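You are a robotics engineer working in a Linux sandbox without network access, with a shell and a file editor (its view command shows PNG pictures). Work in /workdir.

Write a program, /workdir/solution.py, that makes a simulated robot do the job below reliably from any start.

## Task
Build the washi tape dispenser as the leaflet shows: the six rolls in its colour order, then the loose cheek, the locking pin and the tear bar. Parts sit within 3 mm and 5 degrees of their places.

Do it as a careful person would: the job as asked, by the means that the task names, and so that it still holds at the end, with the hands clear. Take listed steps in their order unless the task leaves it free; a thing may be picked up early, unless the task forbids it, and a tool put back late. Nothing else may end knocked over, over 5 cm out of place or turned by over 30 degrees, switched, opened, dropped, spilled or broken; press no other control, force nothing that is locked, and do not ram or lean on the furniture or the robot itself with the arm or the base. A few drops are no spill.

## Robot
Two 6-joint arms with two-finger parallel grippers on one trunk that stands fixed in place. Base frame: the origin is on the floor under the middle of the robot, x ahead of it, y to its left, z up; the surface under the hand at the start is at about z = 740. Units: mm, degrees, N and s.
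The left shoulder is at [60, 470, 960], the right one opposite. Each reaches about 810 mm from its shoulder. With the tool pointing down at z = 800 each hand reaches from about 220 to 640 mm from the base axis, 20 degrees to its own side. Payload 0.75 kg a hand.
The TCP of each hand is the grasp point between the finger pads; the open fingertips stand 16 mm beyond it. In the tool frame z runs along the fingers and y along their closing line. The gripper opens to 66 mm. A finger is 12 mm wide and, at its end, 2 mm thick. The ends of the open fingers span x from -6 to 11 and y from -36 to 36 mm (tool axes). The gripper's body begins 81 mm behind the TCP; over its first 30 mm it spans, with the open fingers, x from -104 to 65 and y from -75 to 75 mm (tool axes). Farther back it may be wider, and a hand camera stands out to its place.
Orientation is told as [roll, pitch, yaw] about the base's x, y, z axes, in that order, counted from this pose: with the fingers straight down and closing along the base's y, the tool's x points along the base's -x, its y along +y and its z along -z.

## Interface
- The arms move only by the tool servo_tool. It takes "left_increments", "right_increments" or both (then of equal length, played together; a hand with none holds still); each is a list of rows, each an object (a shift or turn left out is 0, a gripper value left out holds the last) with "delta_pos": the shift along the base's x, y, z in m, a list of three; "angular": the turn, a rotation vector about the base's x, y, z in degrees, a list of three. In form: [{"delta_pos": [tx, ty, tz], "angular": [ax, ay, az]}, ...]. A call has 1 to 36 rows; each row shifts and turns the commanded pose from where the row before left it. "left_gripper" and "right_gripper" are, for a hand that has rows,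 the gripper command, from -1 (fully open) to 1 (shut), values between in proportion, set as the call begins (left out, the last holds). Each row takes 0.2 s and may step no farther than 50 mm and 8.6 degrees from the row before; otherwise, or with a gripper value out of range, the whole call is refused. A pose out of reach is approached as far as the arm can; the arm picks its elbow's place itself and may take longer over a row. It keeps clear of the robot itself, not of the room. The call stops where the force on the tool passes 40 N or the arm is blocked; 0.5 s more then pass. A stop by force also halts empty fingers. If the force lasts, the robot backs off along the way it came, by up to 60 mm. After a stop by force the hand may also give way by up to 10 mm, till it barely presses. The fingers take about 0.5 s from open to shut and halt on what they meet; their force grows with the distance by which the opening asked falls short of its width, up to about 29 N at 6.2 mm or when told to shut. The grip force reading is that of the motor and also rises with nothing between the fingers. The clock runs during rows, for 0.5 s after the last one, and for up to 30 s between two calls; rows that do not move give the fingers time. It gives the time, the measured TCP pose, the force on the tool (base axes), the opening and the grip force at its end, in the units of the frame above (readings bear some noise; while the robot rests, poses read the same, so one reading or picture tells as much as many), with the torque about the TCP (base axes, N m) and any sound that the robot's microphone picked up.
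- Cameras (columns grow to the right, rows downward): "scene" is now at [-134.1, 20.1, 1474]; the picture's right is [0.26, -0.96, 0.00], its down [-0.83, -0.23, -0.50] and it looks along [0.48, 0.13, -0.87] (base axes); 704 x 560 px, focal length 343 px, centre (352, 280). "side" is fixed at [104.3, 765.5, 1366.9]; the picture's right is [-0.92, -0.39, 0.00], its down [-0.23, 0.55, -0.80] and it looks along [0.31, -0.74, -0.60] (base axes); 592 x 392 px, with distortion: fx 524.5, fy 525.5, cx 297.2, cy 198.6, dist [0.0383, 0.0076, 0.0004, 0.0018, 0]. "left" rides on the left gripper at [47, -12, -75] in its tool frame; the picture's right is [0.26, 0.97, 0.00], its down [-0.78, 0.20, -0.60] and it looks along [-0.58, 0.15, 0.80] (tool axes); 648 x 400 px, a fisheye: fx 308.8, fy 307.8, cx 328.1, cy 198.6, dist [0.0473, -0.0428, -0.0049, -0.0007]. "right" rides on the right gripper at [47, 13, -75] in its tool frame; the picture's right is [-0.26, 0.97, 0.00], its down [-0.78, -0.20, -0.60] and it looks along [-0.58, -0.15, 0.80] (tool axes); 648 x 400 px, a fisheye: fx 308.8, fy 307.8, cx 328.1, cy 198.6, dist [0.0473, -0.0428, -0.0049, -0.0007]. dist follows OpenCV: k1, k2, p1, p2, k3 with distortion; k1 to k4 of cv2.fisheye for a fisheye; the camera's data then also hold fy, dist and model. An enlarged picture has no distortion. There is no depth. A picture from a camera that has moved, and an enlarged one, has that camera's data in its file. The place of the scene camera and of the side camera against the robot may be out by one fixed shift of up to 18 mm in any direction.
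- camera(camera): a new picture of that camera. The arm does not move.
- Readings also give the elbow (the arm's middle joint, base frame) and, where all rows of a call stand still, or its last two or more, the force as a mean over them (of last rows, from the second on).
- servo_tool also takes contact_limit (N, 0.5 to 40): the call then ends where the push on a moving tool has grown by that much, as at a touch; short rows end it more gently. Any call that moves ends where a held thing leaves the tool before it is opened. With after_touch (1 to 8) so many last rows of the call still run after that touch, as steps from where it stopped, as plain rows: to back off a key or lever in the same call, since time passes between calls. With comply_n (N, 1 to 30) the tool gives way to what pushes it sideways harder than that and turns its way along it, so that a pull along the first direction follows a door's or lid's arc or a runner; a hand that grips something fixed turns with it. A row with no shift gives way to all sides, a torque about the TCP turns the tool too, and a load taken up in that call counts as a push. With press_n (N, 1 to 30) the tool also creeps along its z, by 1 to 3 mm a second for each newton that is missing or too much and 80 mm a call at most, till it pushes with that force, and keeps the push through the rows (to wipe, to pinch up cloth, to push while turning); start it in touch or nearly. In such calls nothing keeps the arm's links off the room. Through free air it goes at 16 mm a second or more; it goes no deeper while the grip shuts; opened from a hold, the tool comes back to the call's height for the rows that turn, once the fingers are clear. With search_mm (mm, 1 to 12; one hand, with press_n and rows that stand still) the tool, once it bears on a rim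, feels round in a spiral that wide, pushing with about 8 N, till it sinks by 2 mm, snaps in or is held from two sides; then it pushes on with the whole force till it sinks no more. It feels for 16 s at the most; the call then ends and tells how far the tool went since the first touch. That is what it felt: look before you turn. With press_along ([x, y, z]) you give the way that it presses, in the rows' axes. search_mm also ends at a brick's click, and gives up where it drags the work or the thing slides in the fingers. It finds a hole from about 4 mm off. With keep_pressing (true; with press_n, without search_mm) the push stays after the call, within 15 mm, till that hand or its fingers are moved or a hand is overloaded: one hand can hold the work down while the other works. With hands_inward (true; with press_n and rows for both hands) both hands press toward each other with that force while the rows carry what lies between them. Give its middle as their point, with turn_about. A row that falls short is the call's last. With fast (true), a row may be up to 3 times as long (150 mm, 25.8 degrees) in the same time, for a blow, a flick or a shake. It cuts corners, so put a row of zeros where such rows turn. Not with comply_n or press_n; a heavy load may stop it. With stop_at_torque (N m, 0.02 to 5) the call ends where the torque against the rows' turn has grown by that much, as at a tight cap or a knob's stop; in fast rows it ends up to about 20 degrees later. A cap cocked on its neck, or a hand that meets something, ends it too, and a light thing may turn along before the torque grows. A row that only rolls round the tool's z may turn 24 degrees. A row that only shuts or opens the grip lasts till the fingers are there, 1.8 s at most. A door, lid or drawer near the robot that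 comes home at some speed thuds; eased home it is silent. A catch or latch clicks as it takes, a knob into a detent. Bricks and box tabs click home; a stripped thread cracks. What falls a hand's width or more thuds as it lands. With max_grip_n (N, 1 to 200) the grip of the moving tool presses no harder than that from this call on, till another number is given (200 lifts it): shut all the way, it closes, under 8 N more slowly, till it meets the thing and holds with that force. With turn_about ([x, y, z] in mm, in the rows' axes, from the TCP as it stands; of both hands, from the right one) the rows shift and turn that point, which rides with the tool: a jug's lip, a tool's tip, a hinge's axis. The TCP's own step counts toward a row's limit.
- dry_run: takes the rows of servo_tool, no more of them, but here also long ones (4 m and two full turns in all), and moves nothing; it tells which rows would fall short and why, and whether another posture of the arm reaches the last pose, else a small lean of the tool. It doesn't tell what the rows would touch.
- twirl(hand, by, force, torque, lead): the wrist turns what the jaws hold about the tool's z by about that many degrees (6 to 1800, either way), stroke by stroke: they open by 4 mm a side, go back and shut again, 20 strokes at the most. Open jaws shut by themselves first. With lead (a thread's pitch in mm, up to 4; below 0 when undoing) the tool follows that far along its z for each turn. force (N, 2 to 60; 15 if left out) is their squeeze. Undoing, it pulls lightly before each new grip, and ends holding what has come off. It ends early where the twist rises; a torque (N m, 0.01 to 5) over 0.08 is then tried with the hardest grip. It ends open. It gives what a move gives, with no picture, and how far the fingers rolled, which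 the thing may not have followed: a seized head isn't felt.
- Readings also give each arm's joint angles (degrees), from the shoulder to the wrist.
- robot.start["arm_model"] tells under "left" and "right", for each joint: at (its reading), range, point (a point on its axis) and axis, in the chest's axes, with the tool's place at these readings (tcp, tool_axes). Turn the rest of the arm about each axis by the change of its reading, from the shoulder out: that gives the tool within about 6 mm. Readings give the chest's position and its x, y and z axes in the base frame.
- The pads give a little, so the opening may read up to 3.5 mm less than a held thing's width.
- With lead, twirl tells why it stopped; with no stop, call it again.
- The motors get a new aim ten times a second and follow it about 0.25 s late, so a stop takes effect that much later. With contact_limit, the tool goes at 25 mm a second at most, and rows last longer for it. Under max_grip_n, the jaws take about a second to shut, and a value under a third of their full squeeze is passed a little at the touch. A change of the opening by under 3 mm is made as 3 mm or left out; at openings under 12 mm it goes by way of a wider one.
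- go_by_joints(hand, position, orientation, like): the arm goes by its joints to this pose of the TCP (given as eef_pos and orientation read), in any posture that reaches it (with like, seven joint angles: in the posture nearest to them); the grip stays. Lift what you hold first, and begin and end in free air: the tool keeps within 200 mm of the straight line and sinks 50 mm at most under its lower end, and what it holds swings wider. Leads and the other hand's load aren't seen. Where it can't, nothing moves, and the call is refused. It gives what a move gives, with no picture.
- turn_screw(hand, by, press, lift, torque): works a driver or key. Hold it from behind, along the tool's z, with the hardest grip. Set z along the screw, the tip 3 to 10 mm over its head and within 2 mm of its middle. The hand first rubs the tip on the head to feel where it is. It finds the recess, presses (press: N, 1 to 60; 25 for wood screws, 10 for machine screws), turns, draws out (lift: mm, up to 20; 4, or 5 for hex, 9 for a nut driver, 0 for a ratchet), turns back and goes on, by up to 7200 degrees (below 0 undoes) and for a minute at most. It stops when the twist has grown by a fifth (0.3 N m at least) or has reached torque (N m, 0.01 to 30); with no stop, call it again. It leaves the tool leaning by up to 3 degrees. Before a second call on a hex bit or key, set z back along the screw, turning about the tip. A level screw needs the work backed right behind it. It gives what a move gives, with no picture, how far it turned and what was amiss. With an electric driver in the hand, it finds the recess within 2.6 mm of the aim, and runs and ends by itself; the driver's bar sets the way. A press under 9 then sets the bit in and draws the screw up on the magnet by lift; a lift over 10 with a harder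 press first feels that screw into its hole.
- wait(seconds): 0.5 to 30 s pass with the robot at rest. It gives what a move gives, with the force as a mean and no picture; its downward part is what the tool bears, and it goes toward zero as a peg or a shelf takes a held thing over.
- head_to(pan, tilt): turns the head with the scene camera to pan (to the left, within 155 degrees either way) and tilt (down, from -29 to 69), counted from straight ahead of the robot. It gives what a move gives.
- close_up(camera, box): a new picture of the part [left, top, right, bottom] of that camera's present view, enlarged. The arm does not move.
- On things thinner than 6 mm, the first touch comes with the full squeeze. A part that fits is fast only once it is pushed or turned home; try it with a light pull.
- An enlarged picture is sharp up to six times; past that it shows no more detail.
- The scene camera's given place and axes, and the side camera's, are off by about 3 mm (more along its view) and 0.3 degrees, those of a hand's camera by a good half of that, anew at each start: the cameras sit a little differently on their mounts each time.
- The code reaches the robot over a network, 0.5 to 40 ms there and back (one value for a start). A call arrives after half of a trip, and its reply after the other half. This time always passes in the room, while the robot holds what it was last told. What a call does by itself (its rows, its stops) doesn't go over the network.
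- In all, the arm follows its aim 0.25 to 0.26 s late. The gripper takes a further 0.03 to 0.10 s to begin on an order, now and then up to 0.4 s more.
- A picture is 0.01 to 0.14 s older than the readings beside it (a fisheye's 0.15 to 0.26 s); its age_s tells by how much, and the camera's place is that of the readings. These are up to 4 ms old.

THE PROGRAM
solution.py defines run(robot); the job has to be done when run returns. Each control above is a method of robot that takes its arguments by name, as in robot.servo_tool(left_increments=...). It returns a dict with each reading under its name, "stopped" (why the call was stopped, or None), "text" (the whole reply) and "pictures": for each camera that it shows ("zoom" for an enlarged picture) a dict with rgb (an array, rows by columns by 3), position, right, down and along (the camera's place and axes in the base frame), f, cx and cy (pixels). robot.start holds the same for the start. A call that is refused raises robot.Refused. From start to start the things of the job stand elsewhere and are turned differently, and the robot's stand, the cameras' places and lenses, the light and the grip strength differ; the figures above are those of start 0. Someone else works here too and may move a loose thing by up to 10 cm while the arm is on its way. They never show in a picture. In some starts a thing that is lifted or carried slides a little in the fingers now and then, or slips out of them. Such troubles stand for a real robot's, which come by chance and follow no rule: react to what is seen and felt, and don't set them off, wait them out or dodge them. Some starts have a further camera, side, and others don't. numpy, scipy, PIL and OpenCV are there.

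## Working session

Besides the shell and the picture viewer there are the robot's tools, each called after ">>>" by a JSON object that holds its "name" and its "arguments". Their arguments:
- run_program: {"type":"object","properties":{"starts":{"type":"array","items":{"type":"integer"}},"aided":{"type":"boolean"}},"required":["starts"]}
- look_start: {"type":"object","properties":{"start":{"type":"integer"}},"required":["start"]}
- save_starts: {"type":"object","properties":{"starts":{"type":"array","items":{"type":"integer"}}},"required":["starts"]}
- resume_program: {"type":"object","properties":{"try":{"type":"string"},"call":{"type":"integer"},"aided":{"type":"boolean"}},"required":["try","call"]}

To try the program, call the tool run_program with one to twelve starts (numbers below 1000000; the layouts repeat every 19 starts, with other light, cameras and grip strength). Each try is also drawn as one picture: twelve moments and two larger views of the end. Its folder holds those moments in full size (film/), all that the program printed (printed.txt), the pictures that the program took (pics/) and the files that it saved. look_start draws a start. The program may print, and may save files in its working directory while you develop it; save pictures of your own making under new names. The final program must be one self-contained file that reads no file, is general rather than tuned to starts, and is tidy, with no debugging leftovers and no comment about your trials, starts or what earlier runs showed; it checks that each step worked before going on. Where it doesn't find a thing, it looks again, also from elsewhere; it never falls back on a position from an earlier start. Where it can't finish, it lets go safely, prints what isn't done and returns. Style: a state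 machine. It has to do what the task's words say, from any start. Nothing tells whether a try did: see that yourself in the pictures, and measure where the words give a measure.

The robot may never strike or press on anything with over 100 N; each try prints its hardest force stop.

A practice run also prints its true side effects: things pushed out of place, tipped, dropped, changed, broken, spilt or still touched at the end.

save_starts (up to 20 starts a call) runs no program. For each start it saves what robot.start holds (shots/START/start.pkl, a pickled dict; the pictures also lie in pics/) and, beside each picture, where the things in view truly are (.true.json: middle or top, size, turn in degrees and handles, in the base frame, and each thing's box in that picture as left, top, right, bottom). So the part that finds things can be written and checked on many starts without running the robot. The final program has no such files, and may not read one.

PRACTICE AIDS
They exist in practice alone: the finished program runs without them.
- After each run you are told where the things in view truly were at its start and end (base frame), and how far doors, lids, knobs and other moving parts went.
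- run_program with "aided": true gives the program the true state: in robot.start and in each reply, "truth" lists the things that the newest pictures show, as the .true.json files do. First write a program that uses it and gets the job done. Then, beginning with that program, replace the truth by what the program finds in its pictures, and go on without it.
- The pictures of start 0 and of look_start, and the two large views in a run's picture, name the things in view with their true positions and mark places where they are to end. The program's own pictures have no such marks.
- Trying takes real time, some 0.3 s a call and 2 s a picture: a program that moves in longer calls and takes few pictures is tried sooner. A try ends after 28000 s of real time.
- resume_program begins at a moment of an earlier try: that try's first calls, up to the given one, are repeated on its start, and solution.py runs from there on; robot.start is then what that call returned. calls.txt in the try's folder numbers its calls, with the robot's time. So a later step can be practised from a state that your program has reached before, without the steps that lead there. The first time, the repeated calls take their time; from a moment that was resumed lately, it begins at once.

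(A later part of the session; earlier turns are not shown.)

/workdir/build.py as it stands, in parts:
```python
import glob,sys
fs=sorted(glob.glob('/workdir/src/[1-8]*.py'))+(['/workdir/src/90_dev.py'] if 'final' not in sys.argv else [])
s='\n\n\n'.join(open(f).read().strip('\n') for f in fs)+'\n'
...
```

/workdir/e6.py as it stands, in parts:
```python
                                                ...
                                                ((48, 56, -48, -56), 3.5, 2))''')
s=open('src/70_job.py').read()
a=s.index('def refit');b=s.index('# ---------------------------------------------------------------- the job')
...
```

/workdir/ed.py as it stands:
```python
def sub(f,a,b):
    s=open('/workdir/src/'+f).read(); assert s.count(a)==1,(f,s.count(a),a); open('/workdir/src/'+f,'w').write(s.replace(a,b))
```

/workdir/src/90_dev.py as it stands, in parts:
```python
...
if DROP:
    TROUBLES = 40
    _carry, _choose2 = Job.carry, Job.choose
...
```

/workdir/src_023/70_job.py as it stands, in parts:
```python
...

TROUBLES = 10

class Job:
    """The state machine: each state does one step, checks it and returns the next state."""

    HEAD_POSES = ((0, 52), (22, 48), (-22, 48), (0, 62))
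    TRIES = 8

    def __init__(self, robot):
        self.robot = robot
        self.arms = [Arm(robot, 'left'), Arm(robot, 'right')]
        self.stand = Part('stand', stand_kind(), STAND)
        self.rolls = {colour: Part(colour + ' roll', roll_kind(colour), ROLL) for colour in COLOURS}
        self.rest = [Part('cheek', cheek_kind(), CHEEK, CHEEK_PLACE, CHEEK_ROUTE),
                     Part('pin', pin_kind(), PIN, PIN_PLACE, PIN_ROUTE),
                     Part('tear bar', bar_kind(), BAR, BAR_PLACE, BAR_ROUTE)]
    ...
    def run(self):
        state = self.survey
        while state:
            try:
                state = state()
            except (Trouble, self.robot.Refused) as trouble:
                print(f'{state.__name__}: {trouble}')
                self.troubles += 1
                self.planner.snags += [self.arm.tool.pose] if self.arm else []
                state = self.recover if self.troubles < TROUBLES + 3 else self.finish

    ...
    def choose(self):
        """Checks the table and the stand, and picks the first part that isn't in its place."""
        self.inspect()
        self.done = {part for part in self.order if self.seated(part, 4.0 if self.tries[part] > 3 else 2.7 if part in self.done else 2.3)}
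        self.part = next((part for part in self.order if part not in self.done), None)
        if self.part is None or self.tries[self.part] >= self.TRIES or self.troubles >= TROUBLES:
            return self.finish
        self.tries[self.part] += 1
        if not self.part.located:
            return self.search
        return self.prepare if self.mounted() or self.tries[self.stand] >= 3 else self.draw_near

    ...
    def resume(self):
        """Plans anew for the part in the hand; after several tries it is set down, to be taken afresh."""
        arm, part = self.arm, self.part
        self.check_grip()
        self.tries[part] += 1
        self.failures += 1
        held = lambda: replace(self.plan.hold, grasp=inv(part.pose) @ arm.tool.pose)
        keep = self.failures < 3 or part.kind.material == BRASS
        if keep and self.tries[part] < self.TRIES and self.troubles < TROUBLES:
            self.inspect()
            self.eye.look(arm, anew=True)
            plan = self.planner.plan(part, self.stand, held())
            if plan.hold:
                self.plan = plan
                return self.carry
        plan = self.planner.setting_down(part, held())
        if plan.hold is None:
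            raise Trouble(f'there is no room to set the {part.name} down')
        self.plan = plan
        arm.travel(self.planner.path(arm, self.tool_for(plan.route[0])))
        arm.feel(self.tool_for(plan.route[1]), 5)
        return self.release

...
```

```bash
cd /workdir && cat src/30_vision.py src/20_mesh.py src/25_palette.py
```

```text
# ---------------------------------------------------------------- pictures

class Node:
    """A frame that rides on its parent: a thing with a model, a hand or a camera."""

    def __init__(self, name, local, parent=None, mesh=None):
        self.name, self.local, self.parent, self.mesh = name, local, parent, mesh

    @property
    def pose(self):
        return self.local if self.parent is None else self.parent.pose @ self.local

    @property
    def located(self):
        return self.local is not None and (self.parent is None or self.parent.located)

    def put(self, where, parent=None):
        self.parent = parent
        self.local = where if parent is None else inv(parent.pose) @ where

    def rides_on(self, node):
        return self is node or (self.parent is not None and self.parent.rides_on(node))


def camera_pose(picture):
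    axes = np.array([picture['right'], picture['down'], picture['along']], float).T
    u, _, v = np.linalg.svd(axes)
    return pose(picture['position'], u @ v)


def tones(rgb):
    """Per pixel: log red over green, log blue over green, log brightness."""
    level = np.log(np.asarray(rgb, np.float32) + 8)
    red, green, blue = np.moveaxis(level, -1, 0)
    return np.stack([red - green, blue - green, (red + 2 * green + blue) / 4], -1)


def classify(tone):
    """Share of each material in explaining tones that are counted from the table's."""
    flat = tone.reshape(-1, 3)
    out = np.zeros((len(MATERIALS), len(flat)), np.float32)
    for name, mean, spread, ties in PALETTE:
        cov = np.eye(3)
        cov[[0, 0, 1], [1, 2, 2]] = cov[[1, 2, 2], [0, 0, 1]] = ties
        root = np.linalg.inv(np.linalg.cholesky(cov * np.outer(spread, spread))).astype(np.float32)
        d = (flat - np.float32(mean)) @ root.T
        out[MATERIALS.index(name)] += np.prod(np.diag(root)) / (1 + np.einsum('ij,ij->i', d, d) / 8) ** 6
    out /= out.sum(0) + 1e-4
    return out.reshape((-1,) + tone.shape[:-1])


class View:
    """An enlarged picture, white-balanced on the table, and the camera frame that took it.

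    white is the table's tone in that camera; without it, it is taken from this picture.
    """

    def __init__(self, picture, camera, white=None):
        self.camera, self.rgb = camera, picture['rgb']
        self.f, self.centre = picture['f'], np.array([picture['cx'], picture['cy']]) - 0.5
        self.size = np.array(self.rgb.shape[1::-1])
        self.tone = tones(cv2.GaussianBlur(np.float32(self.rgb), (0, 0), 0.9))
        self.white = self.work_area_tone() if white is None else white
        self.tone -= self.table_tone(self.white)
        self.share = classify(self.tone)
        shadow = self.plate_shadow()
        self.share[BLACK] -= shadow
        self.share[GREY] += shadow

    def plate_shadow(self):
        """Narrow dark strips beside the stand's plate are table in shadow, not parts of the robot."""
        strips = cv2.morphologyEx(self.share[BLACK], cv2.MORPH_TOPHAT, np.ones((15, 15), np.uint8))
        plate = cv2.erode(np.uint8(self.share[TEAL] > 0.5), np.ones((5, 5), np.uint8))
        return strips * cv2.dilate(plate, np.ones((31, 31), np.uint8))

    def work_area_tone(self):
        v, u = np.mgrid[:self.size[1]:4, :self.size[0]:4].reshape(2, -1)
        x, y, _ = self.on_level(np.c_[u, v], TABLE).T
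        tone = self.tone[v, u][(x > 250) & (x < 620) & (np.abs(y) < 450)]
        return np.median(tone[tone[:, 2] > np.percentile(tone[:, 2], 80) - 0.5], 0)

    def table_tone(self, white):
        tone = self.tone[::6, ::6].reshape(-1, 3)
        plain = tone[(np.linalg.norm(tone[:, :2] - white[:2], axis=1) < 0.12) & (tone[:, 2] > white[2] - 0.6)]
        return np.median(plain, 0) if len(plain) > 300 else white

    def pixels(self, local):
        return self.f * local[..., :2] / np.maximum(local[..., 2:], 1e-3) + self.centre

    def project(self, points):
        return self.pixels(apply(inv(self.camera.pose), points))

    def on_level(self, pixels, height):
        """Where the rays of these pixels meet a level plane."""
        camera = self.camera.pose
        flat = (np.asarray(pixels, float) - self.centre) / self.f
        rays = np.insert(flat, 2, 1.0, axis=-1) @ camera[:3, :3].T
        return camera[:3, 3] + rays * (height - camera[2, 3]) / np.minimum(rays[..., 2:], -1e-3)

    def render(self, things, scale=1.0):
        """Inverse depth, material and index of the thing for each pixel (-1 where there is none)."""
        width, height = (self.size * scale).astype(int)
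        near = np.zeros((height, width), np.float32)
        paint, owner = np.full((2, height, width), -1, np.int8)
        f, centre = self.f * scale, (self.centre + 0.5) * scale - 0.5
        xs, ys = np.float32((np.arange(width) - centre[0]) / f), np.float32((np.arange(height) - centre[1]) / f)
        for number, thing in enumerate(things):
            mesh = thing.mesh
            points, normals, offsets, shows = mesh.seen(inv(self.camera.pose) @ thing.pose)
            paints = np.where(shows, mesh.paint, GREY)
            flat = f * points[:, :2] / np.maximum(points[:, 2:], 8) + centre
            if points[:, 2].max() < 8 or (flat.max(0) < 0).any() or (flat.min(0) > (width, height)).any():
                continue
            fixed, depths = np.round(flat * 8).astype(np.int32), np.maximum(points[:, 2], 8).tolist()
            for k in np.flatnonzero(offsets < -1e-3):
                corners = fixed[mesh.faces[k]]
                x, y, w, h = cv2.boundingRect(corners >> 3)
                x0, y0, x1, y1 = max(x, 0), max(y, 0), min(x + w + 1, width), min(y + h + 1, height)
                if x1 <= x0 or y1 <= y0:
                    continue
                mask = cv2.fillPoly(np.zeros((y1 - y0, x1 - x0), np.uint8), [corners - (8 * x0, 8 * y0)], 1, shift=3)
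                a, b, c = (normals[k] / offsets[k]).tolist()
                own = [depths[i] for i in mesh.faces[k]]
                value = np.minimum(a * xs[x0:x1] + (b * ys[y0:y1] + c)[:, None], 1 / min(own))
                box = np.s_[y0:y1, x0:x1]
                wins = (value > near[box]) & mask.view(bool)
                near[box][wins], paint[box][wins], owner[box][wins] = value[wins], paints[k], number
        return near, paint, owner

    def best_shift(self, things, wanted, limit, scale=0.25):
        """The shift in pixels that best lays the wanted things on their materials, and its gain."""
        _, paint, owner = self.render(things, scale)
        own = np.isin(owner, [things.index(thing) for thing in wanted])
        pad = int(limit * scale)
        score = np.zeros((2 * pad + 1, 2 * pad + 1), np.float32)
        small = lambda layer: cv2.resize(layer, paint.shape[::-1], interpolation=cv2.INTER_AREA)
        for k in np.unique(paint[own & (paint > BLACK)]):
            proof = (1.6 * small(self.share[k]) + 0.6 * small(self.share[BLACK]) - 0.6) * (own | (paint != k))
            score += cv2.matchTemplate(np.pad(proof, pad), np.float32(own & (paint == k)), cv2.TM_CCORR)
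        score -= 0.02 * np.hypot(*np.mgrid[-pad:pad + 1, -pad:pad + 1])
        best = np.unravel_index(score.argmax(), score.shape)
        return (np.array(best[::-1]) - pad) / scale, float(score[best])

    def contours(self, things, wanted):
        """Points on the visible edges of the wanted things, with the materials on their two sides."""
        near, paint, _ = self.render(things)
        farthest, out = cv2.erode(near, np.ones((3, 3), np.uint8)), []
        for thing in wanted:
            t, mesh = inv(self.camera.pose) @ thing.pose, thing.mesh
            points, _, _, front = mesh.seen(t)
            front = front[mesh.sides]
            shown = (front[:, 0] != front[:, 1]) | (front.all(1) & mesh.marked)
            shown &= (points[mesh.edges, 2] > 8).all(1)
            edges = mesh.edges[shown]
            span = np.diff(self.pixels(points)[edges], axis=1)[:, 0]
            length = np.linalg.norm(span, axis=1) + 1e-6
            count = np.clip(np.round(length / 5), 1, 150).astype(int)
            which = np.repeat(np.arange(len(edges)), count)
            along = (np.arange(len(which)) - (np.cumsum(count) - count)[which] + 0.5) / count[which]
            ends = mesh.points[edges[which]]
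            model = ends[:, 0] + along[:, None] * (ends[:, 1] - ends[:, 0])
            local = apply(t, model)
            at, normal = self.pixels(local), (span[:, ::-1] * (1, -1) / length[:, None])[which]
            keep = np.flatnonzero(((at > 5) & (at < self.size - 6)).all(1))
            look = lambda image, step: image[tuple(np.round(at[keep] + step * normal[keep]).astype(int).T[::-1])]
            keep = keep[look(farthest, 0) * (local[keep, 2] - 0.6) < 1]
            sides = np.maximum(np.c_[look(paint, -3), look(paint, 3)], GREY)
            telling = (sides != BLACK).all(1) & (np.sort(sides) != (WOOD, BRASS)).any(1)
            keep, sides = keep[telling], sides[telling]
            step = np.abs(look(near, -3) - look(near, 3)) * local[keep, 2] ** 2
            weight = np.minimum(length / count / 5, 1) * mesh.stress[shown]
            if len(keep):
                out.append(Contour(self, thing, model[keep], normal[keep], sides, weight[which][keep], step))
        return out


class Contour:
    """Edge points of one thing in one view, and where the picture shows them."""

    def __init__(self, view, thing, model, normal, sides, weight, step):
        self.view, self.thing, self.model, self.normal, self.sides = view, thing, model, normal, sides
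        self.plain = sides[:, 0] == sides[:, 1]
        self.weight = weight * np.where(self.plain, np.where(step > 4, 0.4, 0.2), 1.0)

    def match(self, reach):
        """Searches across each edge for the step that best parts its two materials."""
        view, count = self.view, len(self.model)
        at = view.project(apply(self.thing.pose, self.model))
        steps = np.arange(-reach - 4, reach + 5)
        line = at[:, None] + steps[:, None] * self.normal[:, None]
        aside = 1.5 * (self.normal[:, ::-1] * (1, -1))[:, None]
        read = lambda image, where: cv2.remap(image, np.float32(where), None, cv2.INTER_LINEAR, None, cv2.BORDER_REPLICATE)
        level = np.float32(view.rgb)
        level = sum(read(level, line + k * aside) for k in (-1, 0, 1)) / 3
        level = cv2.GaussianBlur(level, (5, 1), 0.9)
        slope = np.linalg.norm(level[:, 5:-3] - level[:, 3:-5], axis=2) / (level.mean((1, 2))[:, None] + 15)
        share = np.array([read(layer, line) for layer in view.share])
        before = lambda p: sum(p[:, k:k + 2 * reach + 1] for k in range(3)) / 3
        after = lambda p: sum(p[:, 6 + k:6 + k + 2 * reach + 1] for k in range(3)) / 3

        def parts():
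            first, second = (share[self.sides[:, k], np.arange(count)] for k in (0, 1))
            return np.where(self.plain[:, None], 0.6 * np.minimum(before(first), after(first)),
                            (before(first) - after(first) + after(second) - before(second)) / 2)

        parting = parts()
        share[BRASS] += share[WOOD]  # pale brass has the tone of wood
        parting = np.maximum(parting, parts())
        dark = np.maximum(before(share[BLACK]), after(share[BLACK]))
        peak = np.zeros_like(slope, bool)
        peak[:, 1:-1] = (slope[:, 1:-1] >= slope[:, :-2]) & (slope[:, 1:-1] > slope[:, 2:])
        quality = peak * np.clip(parting, 0, 1) * np.clip((slope - 0.03) / 0.12, 0, 1) * (dark < 0.5)
        best = (quality * np.sqrt(slope) / (1 + (steps[4:-4] / reach) ** 2)).argmax(1).clip(1, 2 * reach - 1)
        a, b, c = (slope[np.arange(count), best + k] for k in (-1, 0, 1))
        offset = best - reach + np.clip((c - a) / np.maximum(4 * b - 2 * a - 2 * c, 1e-6), -0.5, 0.5)
        self.quality = np.clip(quality[np.arange(count), best] * 2.5, 0, 1)
        self.found = at + offset[:, None] * self.normal
        self.open = dark[:, reach] < 0.5

    def misses(self):
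        """Pixels between model and picture across each edge, the points, and the pixels' slope by them."""
        view = self.view
        points = apply(self.thing.pose, self.model)
        camera = view.camera.pose
        local = apply(inv(camera), points)
        miss = ((view.pixels(local) - self.found) * self.normal).sum(1)
        slope = np.c_[self.normal, -(self.normal * local[:, :2]).sum(1) / local[:, 2]] * view.f / local[:, 2:]
        return miss, points, slope @ camera[:3, :3].T

    def jacobian(self, nodes, points, slope):
        blocks = []
        for node in nodes:
            sign = int(self.thing.rides_on(node)) - int(self.view.camera.rides_on(node))
            axes = sign * (np.eye(3) if node.parent is None else node.parent.pose[:3, :3])
            blocks += [slope @ axes, np.radians(np.cross(points - node.pose[:3, 3], slope) @ axes)]
        return np.hstack(blocks)


class Fit:
    """Moves the free frames till the edges of the wanted things lie on those in the views.

    free gives for each frame how far it may be off (mm and degrees, in its parent's axes), counted
    from where it is now or from the local pose given for it in origins.
    """

    def __init__(self, views, things, wanted, free, reaches=(14, 9, 5, 3), origins=None):
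        nodes = list(free)
        origin = [(origins or {}).get(node, node.local) for node in nodes]
        stiffness = 1 / np.maximum(np.concatenate([free[node] for node in nodes]), 1e-3) ** 2
        for reach in reaches:
            self.contours = [c for view in views for c in view.contours(things, wanted)]
            for scale in (reach / 2, reach / 3.5):
                for contour in self.contours:
                    contour.match(reach)
                for _ in range(3):
                    normal = np.diag(stiffness)
                    pull = stiffness * np.concatenate([change(o, n.local) for o, n in zip(origin, nodes)])
                    for contour in self.contours:
                        miss, points, slope = contour.misses()
                        rows = contour.jacobian(nodes, points, slope)
                        weight = 0.5 * contour.weight * contour.quality / (1 + (miss / scale) ** 2) ** 2
                        normal += rows.T @ (rows * weight[:, None])
                        pull += rows.T @ (weight * miss)
                    for node, step in zip(nodes, np.linalg.solve(normal, -pull).reshape(-1, 6)):
                        node.local = changed(node.local, step)
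        self.doubt = dict(zip(nodes, np.sqrt(np.diag(np.linalg.inv(normal))).reshape(-1, 6)))

    def outline(self, thing, within=1.8):
        """Pixels of the thing's unhidden outline: those that the pictures bear out, and all of them."""
        agreed = total = 0.0
        for contour in self.contours:
            if contour.thing is thing:
                weight = 5 * contour.weight * contour.open * ~contour.plain
                agreed += weight @ (contour.quality / (1 + (contour.misses()[0] / within) ** 4))
                total += weight.sum()
        return agreed, total

    def support(self, thing, within=1.8):
        """The share of the thing's outline that the pictures bear out, and its length in pixels."""
        agreed, total = self.outline(thing, within)
        return agreed / (total + 10), agreed


# ---------------------------------------------------------------- models

MATERIALS = ('grey', 'black', 'teal', 'wood', 'walnut', 'brass',
             'blue', 'yellow', 'red', 'green', 'purple', 'orange')
GREY, BLACK, TEAL, WOOD, WALNUT, BRASS = range(6)
COLOURS = MATERIALS[6:]


class Mesh:
    """Closed solids of flat faces. A solid is a list of equally long rings joined by quads.

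    A face that is seen at a slope under graze only mirrors the table, and its edges don't show.
    tips tells by their middles which edges are short but telling; these count more.
    """

    def __init__(self, *solids, graze=1e-5, tips=None):
        points, faces, self.graze = np.zeros((0, 3)), [], graze
        for rings, paint, closed in solids:
            count, size = np.shape(rings)[:2]
            own, index = np.unique(np.concatenate(rings), axis=0, return_index=True, return_inverse=True)[1:]
            index = own[index].reshape(count, size) + len(points)
            points, paint = np.vstack([points, *rings]), np.broadcast_to(paint, count)
            hull = [(index[np.ix_([i, (i + 1) % count], [j, (j + 1) % size])].ravel()[[0, 1, 3, 2]], paint[i])
                    for i in range(count - (not closed)) for j in range(size)]
            if not closed:
                hull += [(index[0, ::-1], paint[0]), (index[-1], paint[-1])]
            way = 1 if sum(self.area(points[f]) @ points[f[0]] for f, _ in hull) > 0 else -1
            corners = [frozenset(f) for f, _ in hull]
            faces += [(f[::way], p) for f, p in hull if corners.count(frozenset(f)) == 1]
        self.points, self.faces, self.paint = points, [f for f, _ in faces], np.array([p for _, p in faces])
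        self.normals = np.array([unit(self.area(self.points[f])) for f in self.faces])
        self.anchors = np.array([f[0] for f in self.faces])
        shared = {}
        for k, face in enumerate(self.faces):
            for a, b in zip(face, np.roll(face, -1)):
                shared.setdefault((min(a, b), max(a, b)), []).append(k)
        self.edges, self.sides = np.array(list(shared)), np.array(list(shared.values()))
        one, other = self.sides.T
        self.stress = np.where(tips(*points[self.edges].mean(1).T), 4, 1) if tips else np.ones(len(self.edges))
        self.marked = ((self.normals[one] * self.normals[other]).sum(1) < 0.5) | (self.paint[one] != self.paint[other])

    def seen(self, where):
        """At this pose in a camera's frame: the points, the faces' normals and offsets, and which faces show."""
        points, normals = apply(where, self.points), self.normals @ where[:3, :3].T
        offsets = (normals * points[self.anchors]).sum(1)
        return points, normals, offsets, offsets < -self.graze * np.linalg.norm(points.mean(0))

    @staticmethod
    def area(polygon):
        return np.cross(polygon, np.roll(polygon, -1, 0)).sum(0)


def rounded(corners, steps=4):
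    """Outline through corners (u, v, radius), each rounded by its radius."""
    out = []
    for before, here, after in zip(np.roll(corners, 1, 0), np.array(corners, float), np.roll(corners, -1, 0)):
        if here[2] == 0:
            out.append(here[:2])
            continue
        a, b = unit(before[:2] - here[:2]), unit(after[:2] - here[:2])
        half = np.radians(angle(a, b)) / 2
        centre = here[:2] + unit(a + b) * here[2] / np.sin(half)
        ends = [here[:2] + d * here[2] / np.tan(half) - centre for d in (a, b)]
        out += [centre + here[2] * unit(ends[0] * (1 - s) + ends[1] * s) for s in np.linspace(0, 1, steps + 1)]
    return np.array(out)


def oblong(u, v, radius=0.0):
    return rounded([(-u, -v, radius), (u, -v, radius), (u, v, radius), (-u, v, radius)], 3)


def circle(radius, count=32):
    a = np.arange(count) * 2 * np.pi / count
    return radius * np.c_[np.cos(a), np.sin(a)]


def solid(axis, sections, paint, at=(0, 0, 0), closed=False):
    """A solid along an axis from sections (place on the axis, outline in the other two axes)."""
    return [np.insert(outline, axis, s, axis=1) + at for s, outline in sections], paint, closed


def lathe(axis, profile, paint, at=(0, 0, 0), closed=False):
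    return solid(axis, [(s, circle(r)) for s, r in profile], paint, at, closed)


def cuboid(size, paint, at):
    return solid(2, [(s * size[2] / 2, oblong(size[0] / 2, size[1] / 2)) for s in (-1, 1)], paint, at)


# Tones of each material, counted from the table's: mean, spread and the three correlations.
PALETTE = (
    ('grey', (0.00, 0.00, -0.14), (0.019, 0.024, 0.165), (-0.25, -0.11, 0.10)),
    ('grey', (0.03, -0.04, -0.66), (0.035, 0.045, 0.217), (-0.72, -0.17, 0.17)),
    ('black', (0.02, 0.00, -1.67), (0.030, 0.036, 0.286), (0.10, -0.16, 0.18)),
    ('teal', (-0.21, 0.04, -0.87), (0.039, 0.027, 0.225), (-0.13, -0.05, 0.43)),
    ('wood', (0.26, -0.32, -0.54), (0.033, 0.054, 0.246), (-0.71, -0.17, 0.20)),
    ('wood', (0.165, -0.16, -0.55), (0.033, 0.040, 0.180), (-0.60, 0.00, 0.00)),
    ('walnut', (0.23, -0.14, -1.18), (0.057, 0.070, 0.265), (-0.82, -0.25, 0.22)),
    ('brass', (0.41, -0.91, -1.42), (0.071, 0.104, 0.254), (-0.28, -0.85, 0.19)),
    ('brass', (0.24, -0.76, -0.53), (0.019, 0.050, 0.168), (-0.32, -0.30, 0.19)),
    ('blue', (-0.27, 0.38, -0.67), (0.054, 0.049, 0.331), (-0.79, 0.51, -0.43)),
    ('blue', (-0.39, 0.47, -0.59), (0.055, 0.038, 0.161), (-0.73, 0.13, -0.01)),
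    ('yellow', (0.17, -0.79, -0.47), (0.029, 0.106, 0.337), (-0.65, -0.72, 0.52)),
    ('yellow', (0.17, -0.92, -0.30), (0.021, 0.075, 0.180), (-0.27, -0.49, 0.21)),
    ('red', (0.85, -0.05, -0.68), (0.133, 0.031, 0.183), (-0.30, -0.52, 0.45)),
    ('red', (0.94, -0.07, -1.25), (0.060, 0.030, 0.310), (-0.21, 0.55, -0.26)),
    ('green', (-0.41, -0.35, -0.71), (0.052, 0.042, 0.295), (0.68, 0.30, 0.49)),
    ('green', (-0.54, -0.42, -0.63), (0.037, 0.035, 0.174), (0.57, -0.04, 0.28)),
    ('purple', (0.29, 0.46, -0.64), (0.056, 0.070, 0.380), (0.82, -0.78, -0.55)),
    ('purple', (0.35, 0.59, -0.49), (0.031, 0.045, 0.154), (0.70, -0.19, -0.03)),
    ('orange', (0.55, -0.63, -0.91), (0.053, 0.115, 0.351), (-0.83, -0.54, 0.30)),
    ('orange', (0.55, -0.67, -0.44), (0.037, 0.114, 0.169), (-0.82, -0.51, 0.54)),
)
```

```bash
cd /workdir && cat ed.py && python3 - <<'E'
from ed import sub
sub('70_job.py', """TROUBLES = 10

class Job:""", """class Job:""")
sub('70_job.py', """    TRIES = 8
""", """    TRIES, TROUBLES = 8, 25
""")
sub('70_job.py', "if self.troubles < TROUBLES + 3 else", "if self.troubles < self.TROUBLES + 3 else")
sub('70_job.py', "or self.troubles >= TROUBLES:", "or self.troubles >= self.TROUBLES:")
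sub('70_job.py', "and self.troubles < TROUBLES:", "and self.troubles < self.TROUBLES:")
sub('90_dev.py', "    TROUBLES = 40", "    Job.TROUBLES = 40")
E
python3 build.py final && awk 'length>120{print FILENAME": "FNR": "length}' src/[1-8]*.py | wc -l; grep -n TROUBLES solution.py; python3 -m pyflakes solution.py 2>&1 | head
```

```text
def sub(f,a,b):
    s=open('/workdir/src/'+f).read(); assert s.count(a)==1,(f,s.count(a),a); open('/workdir/src/'+f,'w').write(s.replace(a,b))
1830 lines
30
1531:    TRIES, TROUBLES = 8, 25
1560:                state = self.recover if self.troubles < self.TROUBLES + 3 else self.finish
1590:        if self.part is None or self.tries[self.part] >= self.TRIES or self.troubles >= self.TROUBLES:
1693:        if keep and self.tries[part] < self.TRIES and self.troubles < self.TROUBLES:
python3.13: No module named pyflakes
```

>>> {"name": "run_program", "arguments": {"starts": [100,101,102,103,104,105,106,107,108,109,110,111]}}

```text
start 100: the program ran to its end; ended at 883 s after 603 calls; force stops 0; side effects: none; picture: runs/025_start100/film.png
truly, at the start (base frame, mm): dispenser stand middle [469.0, 38.0, 782.0], turned -15.0 degrees; washi roll middle [387.0, -257.0, 767.0], turned -93.0 degrees; washi roll middle [416.0, 270.0, 767.0], turned -54.0 degrees; washi roll middle [351.0, 359.0, 767.0], turned -54.0 degrees; washi roll middle [384.0, -312.0, 767.0], turned -93.0 degrees; washi roll middle [384.0, 314.0, 767.0], turned -54.0 degrees; washi roll middle [390.0, -202.0, 767.0], turned -93.0 degrees; loose cheek middle [578.0, -92.0, 776.0], turned -97.0 degrees; locking pin middle [631.0, 275.0, 790.0], turned -90.0 degrees; tear bar middle [630.0, 373.0, 776.0], turned -90.0 degrees; roll rest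 middle [387.0, -257.0, 745.0], turned -93.0 degrees; roll rest middle [384.0, 314.0, 745.0], turned -54.0 degrees
truly, at the end (base frame, mm): dispenser stand middle [384.0, 13.0, 782.0], turned -15.0 degrees; washi roll middle [336.0, 33.0, 794.0], turned 75.0 degrees; washi roll middle [351.0, 29.0, 794.0], turned -105.0 degrees; washi roll middle [367.0, 25.0, 794.0], turned -105.0 degrees; washi roll middle [382.0, 21.0, 794.0], turned 75.0 degrees; washi roll middle [396.0, 17.0, 794.0], turned -105.0 degrees; washi roll middle [412.0, 13.0, 794.0], turned 75.0 degrees; loose cheek middle [425.0, -1.0, 788.0], turned -15.0 degrees; locking pin middle [439.0, 5.0, 798.0], turned -91.0 degrees; tear bar middle [364.0, -15.0, 800.0], turned -15.0 degrees; roll rest middle [388.0, 317.0, 745.0], turned -54.0 degrees; roll rest middle [387.0, -257.0, 745.0], turned -93.0 degrees; parts block middle [630.0, 350.0, 753.0], turned -89.0 degrees
The dispenser is built.

start 101: the program ran to its end; ended at 886 s after 610 calls; force stops 0; side effects: none; picture: runs/025_start101/film.png
truly, at the start (base frame, mm): dispenser stand middle [396.0, 57.0, 782.0], turned -44.0 degrees; washi roll middle [250.0, -263.0, 767.0], turned -79.0 degrees; washi roll middle [297.0, 246.0, 767.0], turned -109.0 degrees; washi roll middle [333.0, 350.0, 767.0], turned -109.0 degrees; washi roll middle [260.0, -317.0, 767.0], turned -79.0 degrees; washi roll middle [315.0, 298.0, 767.0], turned -109.0 degrees; washi roll middle [240.0, -209.0, 767.0], turned -79.0 degrees; loose cheek middle [495.0, -201.0, 776.0], turned -51.0 degrees; locking pin middle [430.0, 250.0, 790.0], turned -98.0 degrees; tear bar middle [443.0, 348.0, 776.0], turned -98.0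 degrees; roll rest middle [315.0, 298.0, 745.0], turned -109.0 degrees; parts block middle [440.0, 325.0, 753.0], turned -98.0 degrees; roll rest middle [250.0, -263.0, 745.0], turned -79.0 degrees
truly, at the end (base frame, mm): dispenser stand middle [358.0, 58.0, 782.0], turned -43.0 degrees; washi roll middle [325.0, 99.0, 794.0], turned 47.0 degrees; washi roll middle [336.0, 88.0, 794.0], turned 47.0 degrees; washi roll middle [347.0, 78.0, 794.0], turned 47.0 degrees; washi roll middle [359.0, 67.0, 794.0], turned 47.0 degrees; washi roll middle [370.0, 56.0, 794.0], turned -133.0 degrees; washi roll middle [382.0, 45.0, 794.0], turned 47.0 degrees; loose cheek middle [387.0, 26.0, 788.0], turned -43.0 degrees; locking pin middle [403.0, 26.0, 798.0], turned 15.0 degrees; tear bar middle [326.0, 43.0, 800.0], turned 136.0 degrees; roll rest middle [313.0, 298.0, 745.0], turned -110.0 degrees; parts block middle [438.0, 326.0, 753.0], turned -98.0 degrees; roll rest middle [249.0, -263.0, 745.0], turned -81.0 degrees
The dispenser is built.

start 102: the program ran to its end; ended at 367 s after 337 calls; force stops 0; side effects: none; picture: runs/025_start102/film.png
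truly, at the start (base frame, mm): dispenser stand middle [451.0, 55.0, 782.0], turned 94.0 degrees; washi roll middle [338.0, -257.0, 767.0], turned -114.0 degrees; washi roll middle [309.0, 214.0, 767.0], turned -94.0 degrees; washi roll middle [317.0, 324.0, 767.0], turned -94.0 degrees; washi roll middle [316.0, -307.0, 767.0], turned -114.0 degrees; washi roll middle [313.0, 269.0, 767.0], turned -94.0 degrees; washi roll middle [360.0, -207.0, 767.0], turned -114.0 degrees; loose cheek middle [396.0, -111.0, 776.0], turned -98.0 degrees; locking pin middle [556.0, 155.0, 790.0], turned -92.0 degrees; tear bar middle [559.0, 253.0, 776.0], turned -92.0 degrees; roll rest middle [338.0, -257.0, 745.0], turned -114.0 degrees; roll rest middle [313.0, 269.0, 745.0], turned -94.0 degrees; leaflet middle [726.0, -55.0, 873.0], turned -95.0 degrees
truly, at the end (base frame, mm): dispenser stand middle [287.0, -13.0, 782.0], turned 178.0 degrees; washi roll middle [304.0, -21.0, 794.0], turned 86.0 degrees; washi roll middle [309.0, 214.0, 767.0], turned -94.0 degrees; washi roll middle [317.0, 324.0, 767.0], turned -94.0 degrees; washi roll middle [316.0, -307.0, 767.0], turned -24.0 degrees; washi roll middle [313.0, 269.0, 767.0], turned -94.0 degrees; washi roll middle [360.0, -207.0, 767.0], turned -24.0 degrees; loose cheek middle [396.0, -111.0, 776.0], turned -98.0 degrees; locking pin middle [556.0, 155.0, 790.0], turned -92.0 degrees; tear bar middle [559.0, 253.0, 776.0], turned -92.0 degrees; roll rest middle [313.0, 269.0, 745.0], turned -94.0 degrees; roll rest middle [338.0, -257.0, 745.0], turned -114.0 degrees; parts block middle [558.0, 230.0, 753.0], turned -92.0 degrees
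insert: the stand is not where it was
search: the blue roll is not to be found
search: the blue roll is not to be found
search: the blue roll is not to be found
search: the blue roll is not to be found
search: the blue roll is not to be found
search: the blue roll is not to be found
Not in place: blue roll, yellow roll, red roll, green roll, purple roll, orange roll, cheek, pin, tear bar

start 103: the program ran to its end; ended at 935 s after 619 calls; force stops 0; side effects: none; picture: runs/025_start103/film.png
truly, at the start (base frame, mm): dispenser stand middle [470.0, 52.0, 782.0], turned 10.0 degrees; washi roll middle [383.0, -336.0, 767.0], turned -108.0 degrees; washi roll middle [343.0, 256.0, 767.0], turned -58.0 degrees; washi roll middle [285.0, 350.0, 767.0], turned -58.0 degrees; washi roll middle [366.0, -389.0, 767.0], turned -108.0 degrees; washi roll middle [314.0, 303.0, 767.0], turned -58.0 degrees; washi roll middle [399.0, -284.0, 767.0], turned -108.0 degrees; loose cheek middle [389.0, -179.0, 776.0], turned -63.0 degrees; locking pin middle [484.0, 171.0, 790.0], turned -98.0 degrees; tear bar middle [498.0, 268.0, 776.0], turned -98.0 degrees; roll rest middle [383.0, -336.0, 745.0], turned -108.0 degrees; roll rest middle [314.0, 303.0, 745.0], turned -58.0 degrees; parts block middle [495.0, 246.0, 753.0], turned -98.0 degrees
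truly, at the end (base frame, mm): dispenser stand middle [358.0, -14.0, 782.0], turned 8.0 degrees; washi roll middle [306.0, -15.0, 794.0], turned 98.0 degrees; washi roll middle [321.0, -13.0, 794.0], turned -82.0 degrees; washi roll middle [337.0, -11.0, 794.0], turned -82.0 degrees; washi roll middle [352.0, -8.0, 794.0], turned 98.0 degrees; washi roll middle [369.0, -6.0, 794.0], turned -82.0 degrees; washi roll middle [384.0, -3.0, 794.0], turned 98.0 degrees; loose cheek middle [401.0, -11.0, 788.0], turned 8.0 degrees; locking pin middle [413.0, 0.0, 798.0], turned -20.0 degrees; tear bar middle [352.0, -48.0, 800.0], turned 8.0 degrees; roll rest middle [316.0, 304.0, 745.0], turned -58.0 degrees; roll rest middle [382.0, -336.0, 745.0], turned -107.0 degrees; parts block middle [495.0, 246.0, 753.0], turned -98.0 degrees
The dispenser is built.

start 104: the program ran to its end; ended at 881 s after 621 calls; force stops 0; side effects: none; picture: runs/025_start104/film.png
truly, at the start (base frame, mm): dispenser stand middle [417.0, 9.0, 782.0], turned -66.0 degrees; washi roll middle [327.0, -197.0, 767.0], turned -54.0 degrees; washi roll middle [395.0, 264.0, 767.0], turned -71.0 degrees; washi roll middle [360.0, 368.0, 767.0], turned -71.0 degrees; washi roll middle [359.0, -242.0, 767.0], turned -54.0 degrees; washi roll middle [377.0, 316.0, 767.0], turned -71.0 degrees; washi roll middle [294.0, -153.0, 767.0], turned -54.0 degrees; loose cheek middle [533.0, -166.0, 776.0], turned -94.0 degrees; locking pin middle [524.0, 204.0, 790.0], turned -115.0 degrees; tear bar middle [565.0, 293.0, 776.0], turned -115.0 degrees; roll rest middle [377.0, 316.0, 745.0], turned -71.0 degrees; roll rest middle [327.0, -197.0, 745.0], turned -54.0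 degrees; parts block middle [556.0, 272.0, 753.0], turned -115.0 degrees
truly, at the end (base frame, mm): dispenser stand middle [341.0, 73.0, 782.0], turned -66.0 degrees; washi roll middle [326.0, 123.0, 794.0], turned 24.0 degrees; washi roll middle [332.0, 108.0, 794.0], turned 24.0 degrees; washi roll middle [338.0, 94.0, 794.0], turned 24.0 degrees; washi roll middle [345.0, 79.0, 794.0], turned 24.0 degrees; washi roll middle [352.0, 65.0, 794.0], turned 24.0 degrees; washi roll middle [358.0, 51.0, 794.0], turned 25.0 degrees; loose cheek middle [356.0, 32.0, 788.0], turned -66.0 degrees; locking pin middle [369.0, 26.0, 798.0], turned -95.0 degrees; tear bar middle [307.0, 70.0, 800.0], turned -66.0 degrees; roll rest middle [377.0, 316.0, 745.0], turned -70.0 degrees; roll rest middle [325.0, -198.0, 745.0], turned -53.0 degrees; parts block middle [556.0, 272.0, 753.0], turned -114.0 degrees
The dispenser is built.

start 105: the program ran to its end; ended at 985 s after 673 calls; force stops 0; side effects: none; picture: runs/025_start105/film.png
truly, at the start (base frame, mm): dispenser stand middle [466.0, 13.0, 782.0], turned 94.0 degrees; washi roll middle [357.0, -252.0, 767.0], turned -101.0 degrees; washi roll middle [325.0, 210.0, 767.0], turned -90.0 degrees; washi roll middle [326.0, 320.0, 767.0], turned -90.0 degrees; washi roll middle [346.0, -306.0, 767.0], turned -101.0 degrees; washi roll middle [325.0, 265.0, 767.0], turned -90.0 degrees; washi roll middle [367.0, -198.0, 767.0], turned -101.0 degrees; loose cheek middle [479.0, -204.0, 776.0], turned -107.0 degrees; locking pin middle [506.0, 194.0, 790.0], turned -98.0 degrees; tear bar middle [520.0, 291.0, 776.0], turned -98.0 degrees; roll rest middle [357.0, -252.0, 745.0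], turned -101.0 degrees; roll rest middle [325.0, 265.0, 745.0], turned -90.0 degrees
truly, at the end (base frame, mm): dispenser stand middle [332.0, -48.0, 782.0], turned 94.0 degrees; washi roll middle [329.0, -100.0, 794.0], turned 4.0 degrees; washi roll middle [328.0, -85.0, 794.0], turned 4.0 degrees; washi roll middle [326.0, -69.0, 794.0], turned 4.0 degrees; washi roll middle [325.0, -53.0, 794.0], turned 4.0 degrees; washi roll middle [324.0, -37.0, 794.0], turned 4.0 degrees; washi roll middle [323.0, -22.0, 794.0], turned 4.0 degrees; loose cheek middle [332.0, -5.0, 788.0], turned 94.0 degrees; locking pin middle [322.0, 6.0, 798.0], turned -128.0 degrees; tear bar middle [365.0, -59.0, 800.0], turned -86.0 degrees; roll rest middle [323.0, 265.0, 745.0], turned -89.0 degrees; roll rest middle [357.0, -253.0, 745.0], turned -101.0 degrees; parts block middle [517.0, 269.0, 753.0], turned -98.0 degrees
insert: the left arm stopped: stopped in row 3 (left hand): the held thing left the tool; the commanded pose is now the measured one
resume: the purple roll is not seen in the left hand
resume: the purple roll is not seen in the left hand
The dispenser is built.

start 106: the program ran to its end; ended at 847 s after 589 calls; force stops 0; side effects: none; picture: runs/025_start106/film.png
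truly, at the start (base frame, mm): dispenser stand middle [498.0, 59.0, 782.0], turned -76.0 degrees; washi roll middle [256.0, -111.0, 767.0], turned -114.0 degrees; washi roll middle [285.0, 160.0, 767.0], turned -124.0 degrees; washi roll middle [347.0, 251.0, 767.0], turned -124.0 degrees; washi roll middle [233.0, -161.0, 767.0], turned -115.0 degrees; washi roll middle [316.0, 205.0, 767.0], turned -124.0 degrees; washi roll middle [279.0, -61.0, 767.0], turned -114.0 degrees; loose cheek middle [372.0, -202.0, 776.0], turned -124.0 degrees; locking pin middle [517.0, 291.0, 790.0], turned -76.0 degrees; tear bar middle [493.0, 386.0, 776.0], turned -76.0 degrees; roll rest middle [256.0, -111.0, 745.0], turned -114.0 degrees; parts block middle [498.0, 364.0, 753.0], turned -76.0 degrees; roll rest middle [316.0, 205.0, 745.0], turned -124.0 degrees; leaflet middle [723.0, 104.0, 873.0], turned -92.0 degrees
truly, at the end (base frame, mm): dispenser stand middle [404.0, 82.0, 782.0], turned -77.0 degrees; washi roll middle [399.0, 134.0, 794.0], turned 13.0 degrees; washi roll middle [403.0, 119.0, 794.0], turned 13.0 degrees; washi roll middle [406.0, 104.0, 794.0], turned 13.0 degrees; washi roll middle [410.0, 89.0, 794.0], turned 13.0 degrees; washi roll middle [413.0, 73.0, 794.0], turned 14.0 degrees; washi roll middle [417.0, 58.0, 794.0], turned 13.0 degrees; loose cheek middle [410.0, 40.0, 788.0], turned -78.0 degrees; locking pin middle [423.0, 29.0, 798.0], turned 16.0 degrees; tear bar middle [369.0, 88.0, 800.0], turned -77.0 degrees; parts block middle [499.0, 365.0, 753.0], turned -76.0 degrees; roll rest middle [315.0, 206.0, 745.0], turned -125.0 degrees; roll rest middle [251.0, -109.0, 745.0], turned -114.0 degrees
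The dispenser is built.

start 107: the program ran to its end; ended at 865 s after 596 calls; force stops 0; side effects: none; picture: runs/025_start107/film.png
truly, at the start (base frame, mm): dispenser stand middle [425.0, -2.0, 782.0], turned 94.0 degrees; washi roll middle [314.0, -252.0, 767.0], turned -94.0 degrees; washi roll middle [300.0, 215.0, 767.0], turned -66.0 degrees; washi roll middle [255.0, 315.0, 767.0], turned -66.0 degrees; washi roll middle [310.0, -306.0, 767.0], turned -94.0 degrees; washi roll middle [277.0, 265.0, 767.0], turned -66.0 degrees; washi roll middle [318.0, -197.0, 767.0], turned -94.0 degrees; loose cheek middle [557.0, -176.0, 776.0], turned -99.0 degrees; locking pin middle [477.0, 157.0, 790.0], turned -99.0 degrees; tear bar middle [492.0, 254.0, 776.0], turned -99.0 degrees; roll rest middle [277.0, 265.0, 745.0], turned -66.0 degrees; parts block middle [489.0, 232.0, 753.0], turned -99.0 degrees; roll rest middle [314.0, -252.0, 745.0], turned -94.0 degrees; leaflet middle [690.0, 87.0, 873.0], turned -99.0 degrees
truly, at the end (base frame, mm): dispenser stand middle [306.0, -44.0, 782.0], turned 96.0 degrees; washi roll middle [304.0, -96.0, 794.0], turned 6.0 degrees; washi roll middle [303.0, -80.0, 794.0], turned 7.0 degrees; washi roll middle [301.0, -65.0, 794.0], turned -174.0 degrees; washi roll middle [299.0, -49.0, 794.0], turned 7.0 degrees; washi roll middle [297.0, -33.0, 794.0], turned 6.0 degrees; washi roll middle [296.0, -18.0, 794.0], turned 6.0 degrees; loose cheek middle [303.0, -1.0, 788.0], turned 96.0 degrees; locking pin middle [293.0, 11.0, 798.0], turned -135.0 degrees; tear bar middle [338.0, -52.0, 800.0], turned -83.0 degrees; roll rest middle [280.0, 267.0, 745.0], turned -66.0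 degrees; roll rest middle [316.0, -252.0, 745.0], turned -94.0 degrees; parts block middle [488.0, 232.0, 753.0], turned -99.0 degrees
The dispenser is built.

start 108: the program ran to its end; ended at 920 s after 633 calls; force stops 0; side effects: none; picture: runs/025_start108/film.png
truly, at the start (base frame, mm): dispenser stand middle [475.0, 6.0, 782.0], turned 145.0 degrees; washi roll middle [422.0, -269.0, 767.0], turned -104.0 degrees; washi roll middle [372.0, 189.0, 767.0], turned -101.0 degrees; washi roll middle [393.0, 297.0, 767.0], turned -101.0 degrees; washi roll middle [409.0, -323.0, 767.0], turned -104.0 degrees; washi roll middle [383.0, 243.0, 767.0], turned -101.0 degrees; washi roll middle [435.0, -216.0, 767.0], turned -104.0 degrees; loose cheek middle [575.0, -234.0, 776.0], turned -105.0 degrees; locking pin middle [587.0, 155.0, 790.0], turned -97.0 degrees; tear bar middle [598.0, 252.0, 776.0], turned -97.0 degrees; roll rest middle [383.0, 243.0, 745.0], turned -101.0 degrees; roll rest middle [422.0, -269.0, 745.0], turned -104.0 degrees; parts block middle [595.0, 230.0, 753.0], turned -97.0 degrees; leaflet middle [748.0, 6.0, 873.0], turned -89.0 degrees
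truly, at the end (base frame, mm): dispenser stand middle [385.0, -49.0, 782.0], turned 145.0 degrees; washi roll middle [424.0, -84.0, 794.0], turned 55.0 degrees; washi roll middle [410.0, -75.0, 794.0], turned -125.0 degrees; washi roll middle [398.0, -66.0, 794.0], turned -125.0 degrees; washi roll middle [384.0, -57.0, 794.0], turned -125.0 degrees; washi roll middle [372.0, -48.0, 794.0], turned -125.0 degrees; washi roll middle [360.0, -39.0, 794.0], turned -125.0 degrees; loose cheek middle [352.0, -21.0, 788.0], turned 145.0 degrees; locking pin middle [336.0, -23.0, 798.0], turned 178.0 degrees; tear bar middle [414.0, -30.0, 800.0], turned -36.0 degrees; roll rest middle [419.0, -268.0, 745.0], turned -104.0 degrees; roll rest middle [387.0, 242.0, 745.0], turned -101.0 degrees
The dispenser is built.

start 109: the program ran to its end; ended at 1070 s after 709 calls; force stops 0; side effects: none; picture: runs/025_start109/film.png
truly, at the start (base frame, mm): dispenser stand middle [513.0, 42.0, 782.0], turned -19.0 degrees; washi roll middle [609.0, -238.0, 767.0], turned -58.0 degrees; washi roll middle [312.0, 19.0, 767.0], turned -43.0 degrees; washi roll middle [232.0, 95.0, 767.0], turned -43.0 degrees; washi roll middle [638.0, -285.0, 767.0], turned -58.0 degrees; washi roll middle [272.0, 57.0, 767.0], turned -43.0 degrees; washi roll middle [579.0, -192.0, 767.0], turned -58.0 degrees; loose cheek middle [688.0, -113.0, 776.0], turned -28.0 degrees; locking pin middle [457.0, 298.0, 790.0], turned -22.0 degrees; tear bar middle [366.0, 335.0, 776.0], turned -22.0 degrees; roll rest middle [272.0, 57.0, 745.0], turned -43.0 degrees; parts block middle [387.0, 327.0, 753.0], turned -22.0 degrees
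truly, at the end (base frame, mm): dispenser stand middle [407.0, 85.0, 782.0], turned -32.0 degrees; washi roll middle [366.0, 118.0, 794.0], turned 58.0 degrees; washi roll middle [379.0, 110.0, 794.0], turned 58.0 degrees; washi roll middle [393.0, 101.0, 794.0], turned 58.0 degrees; washi roll middle [406.0, 94.0, 794.0], turned 58.0 degrees; washi roll middle [420.0, 85.0, 794.0], turned 58.0 degrees; washi roll middle [433.0, 77.0, 794.0], turned 58.0 degrees; loose cheek middle [443.0, 59.0, 788.0], turned -32.0 degrees; locking pin middle [457.0, 61.0, 798.0], turned 93.0 degrees; tear bar middle [379.0, 65.0, 800.0], turned -32.0 degrees; parts block middle [388.0, 327.0, 753.0], turned -22.0 degrees
draw_near: the stand is not where it was
insert: the green roll does not go in
The dispenser is built.

start 110: the program ran to its end; ended at 883 s after 604 calls; force stops 0; side effects: none; picture: runs/025_start110/film.png
truly, at the start (base frame, mm): dispenser stand middle [471.0, 49.0, 782.0], turned -144.0 degrees; washi roll middle [333.0, -238.0, 767.0], turned -104.0 degrees; washi roll middle [308.0, 231.0, 767.0], turned -76.0 degrees; washi roll middle [280.0, 337.0, 767.0], turned -76.0 degrees; washi roll middle [319.0, -291.0, 767.0], turned -104.0 degrees; washi roll middle [294.0, 284.0, 767.0], turned -76.0 degrees; washi roll middle [346.0, -185.0, 767.0], turned -104.0 degrees; loose cheek middle [481.0, -171.0, 776.0], turned -72.0 degrees; locking pin middle [497.0, 199.0, 790.0], turned -86.0 degrees; tear bar middle [490.0, 297.0, 776.0], turned -86.0 degrees; roll rest middle [333.0, -238.0, 745.0], turned -104.0 degrees; roll rest middle [294.0, 284.0, 745.0], turned -76.0 degrees; parts block middle [492.0, 275.0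, 753.0], turned -86.0 degrees; leaflet middle [719.0, 58.0, 873.0], turned -92.0 degrees
truly, at the end (base frame, mm): dispenser stand middle [357.0, 21.0, 782.0], turned -144.0 degrees; washi roll middle [404.0, 46.0, 794.0], turned 126.0 degrees; washi roll middle [390.0, 36.0, 794.0], turned -54.0 degrees; washi roll middle [377.0, 26.0, 794.0], turned 126.0 degrees; washi roll middle [365.0, 18.0, 794.0], turned 126.0 degrees; washi roll middle [352.0, 9.0, 794.0], turned -54.0 degrees; washi roll middle [340.0, 0.0, 794.0], turned -54.0 degrees; loose cheek middle [321.0, -2.0, 788.0], turned -144.0 degrees; locking pin middle [316.0, -18.0, 798.0], turned -74.0 degrees; tear bar middle [348.0, 54.0, 800.0], turned 36.0 degrees; roll rest middle [291.0, 283.0, 745.0], turned -75.0 degrees; roll rest middle [330.0, -237.0, 745.0], turned -106.0 degrees; parts block middle [491.0, 275.0, 753.0], turned -86.0 degrees
The dispenser is built.

start 111: the program ran to its end; ended at 1106 s after 765 calls; force stops 0; side effects: none; picture: runs/025_start111/film.png
truly, at the start (base frame, mm): dispenser stand middle [528.0, -29.0, 782.0], turned 63.0 degrees; washi roll middle [411.0, -292.0, 767.0], turned -94.0 degrees; washi roll middle [337.0, 183.0, 767.0], turned -91.0 degrees; washi roll middle [340.0, 293.0, 767.0], turned -91.0 degrees; washi roll middle [407.0, -347.0, 767.0], turned -94.0 degrees; washi roll middle [339.0, 238.0, 767.0], turned -91.0 degrees; washi roll middle [414.0, -237.0, 767.0], turned -94.0 degrees; loose cheek middle [535.0, -258.0, 776.0], turned -82.0 degrees; locking pin middle [477.0, 238.0, 790.0], turned -77.0 degrees; tear bar middle [455.0, 334.0, 776.0], turned -77.0 degrees; roll rest middle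 [339.0, 238.0, 745.0], turned -91.0 degrees; roll rest middle [411.0, -292.0, 745.0], turned -94.0 degrees; parts block middle [460.0, 312.0, 753.0], turned -77.0 degrees; leaflet middle [751.0, 40.0, 873.0], turned -93.0 degrees
truly, at the end (base frame, mm): dispenser stand middle [341.0, -45.0, 782.0], turned 63.0 degrees; washi roll middle [311.0, -88.0, 794.0], turned -27.0 degrees; washi roll middle [318.0, -75.0, 794.0], turned -27.0 degrees; washi roll middle [326.0, -61.0, 794.0], turned -27.0 degrees; washi roll middle [333.0, -46.0, 794.0], turned -27.0 degrees; washi roll middle [340.0, -32.0, 794.0], turned 153.0 degrees; washi roll middle [347.0, -18.0, 794.0], turned -28.0 degrees; loose cheek middle [364.0, -8.0, 788.0], turned 63.0 degrees; locking pin middle [361.0, 7.0, 798.0], turned -42.0 degrees; tear bar middle [365.0, -71.0, 800.0], turned -117.0 degrees; roll rest middle [407.0, -292.0, 745.0], turned -93.0 degrees; parts block middle [460.0, 311.0, 753.0], turned -76.0 degrees; roll rest middle [337.0, 238.0, 745.0], turned -92.0 degrees
carry: the left arm stopped: stopped in row 18 (left hand): the held thing left the tool; the commanded pose is now the measured one
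The dispenser is built.
```

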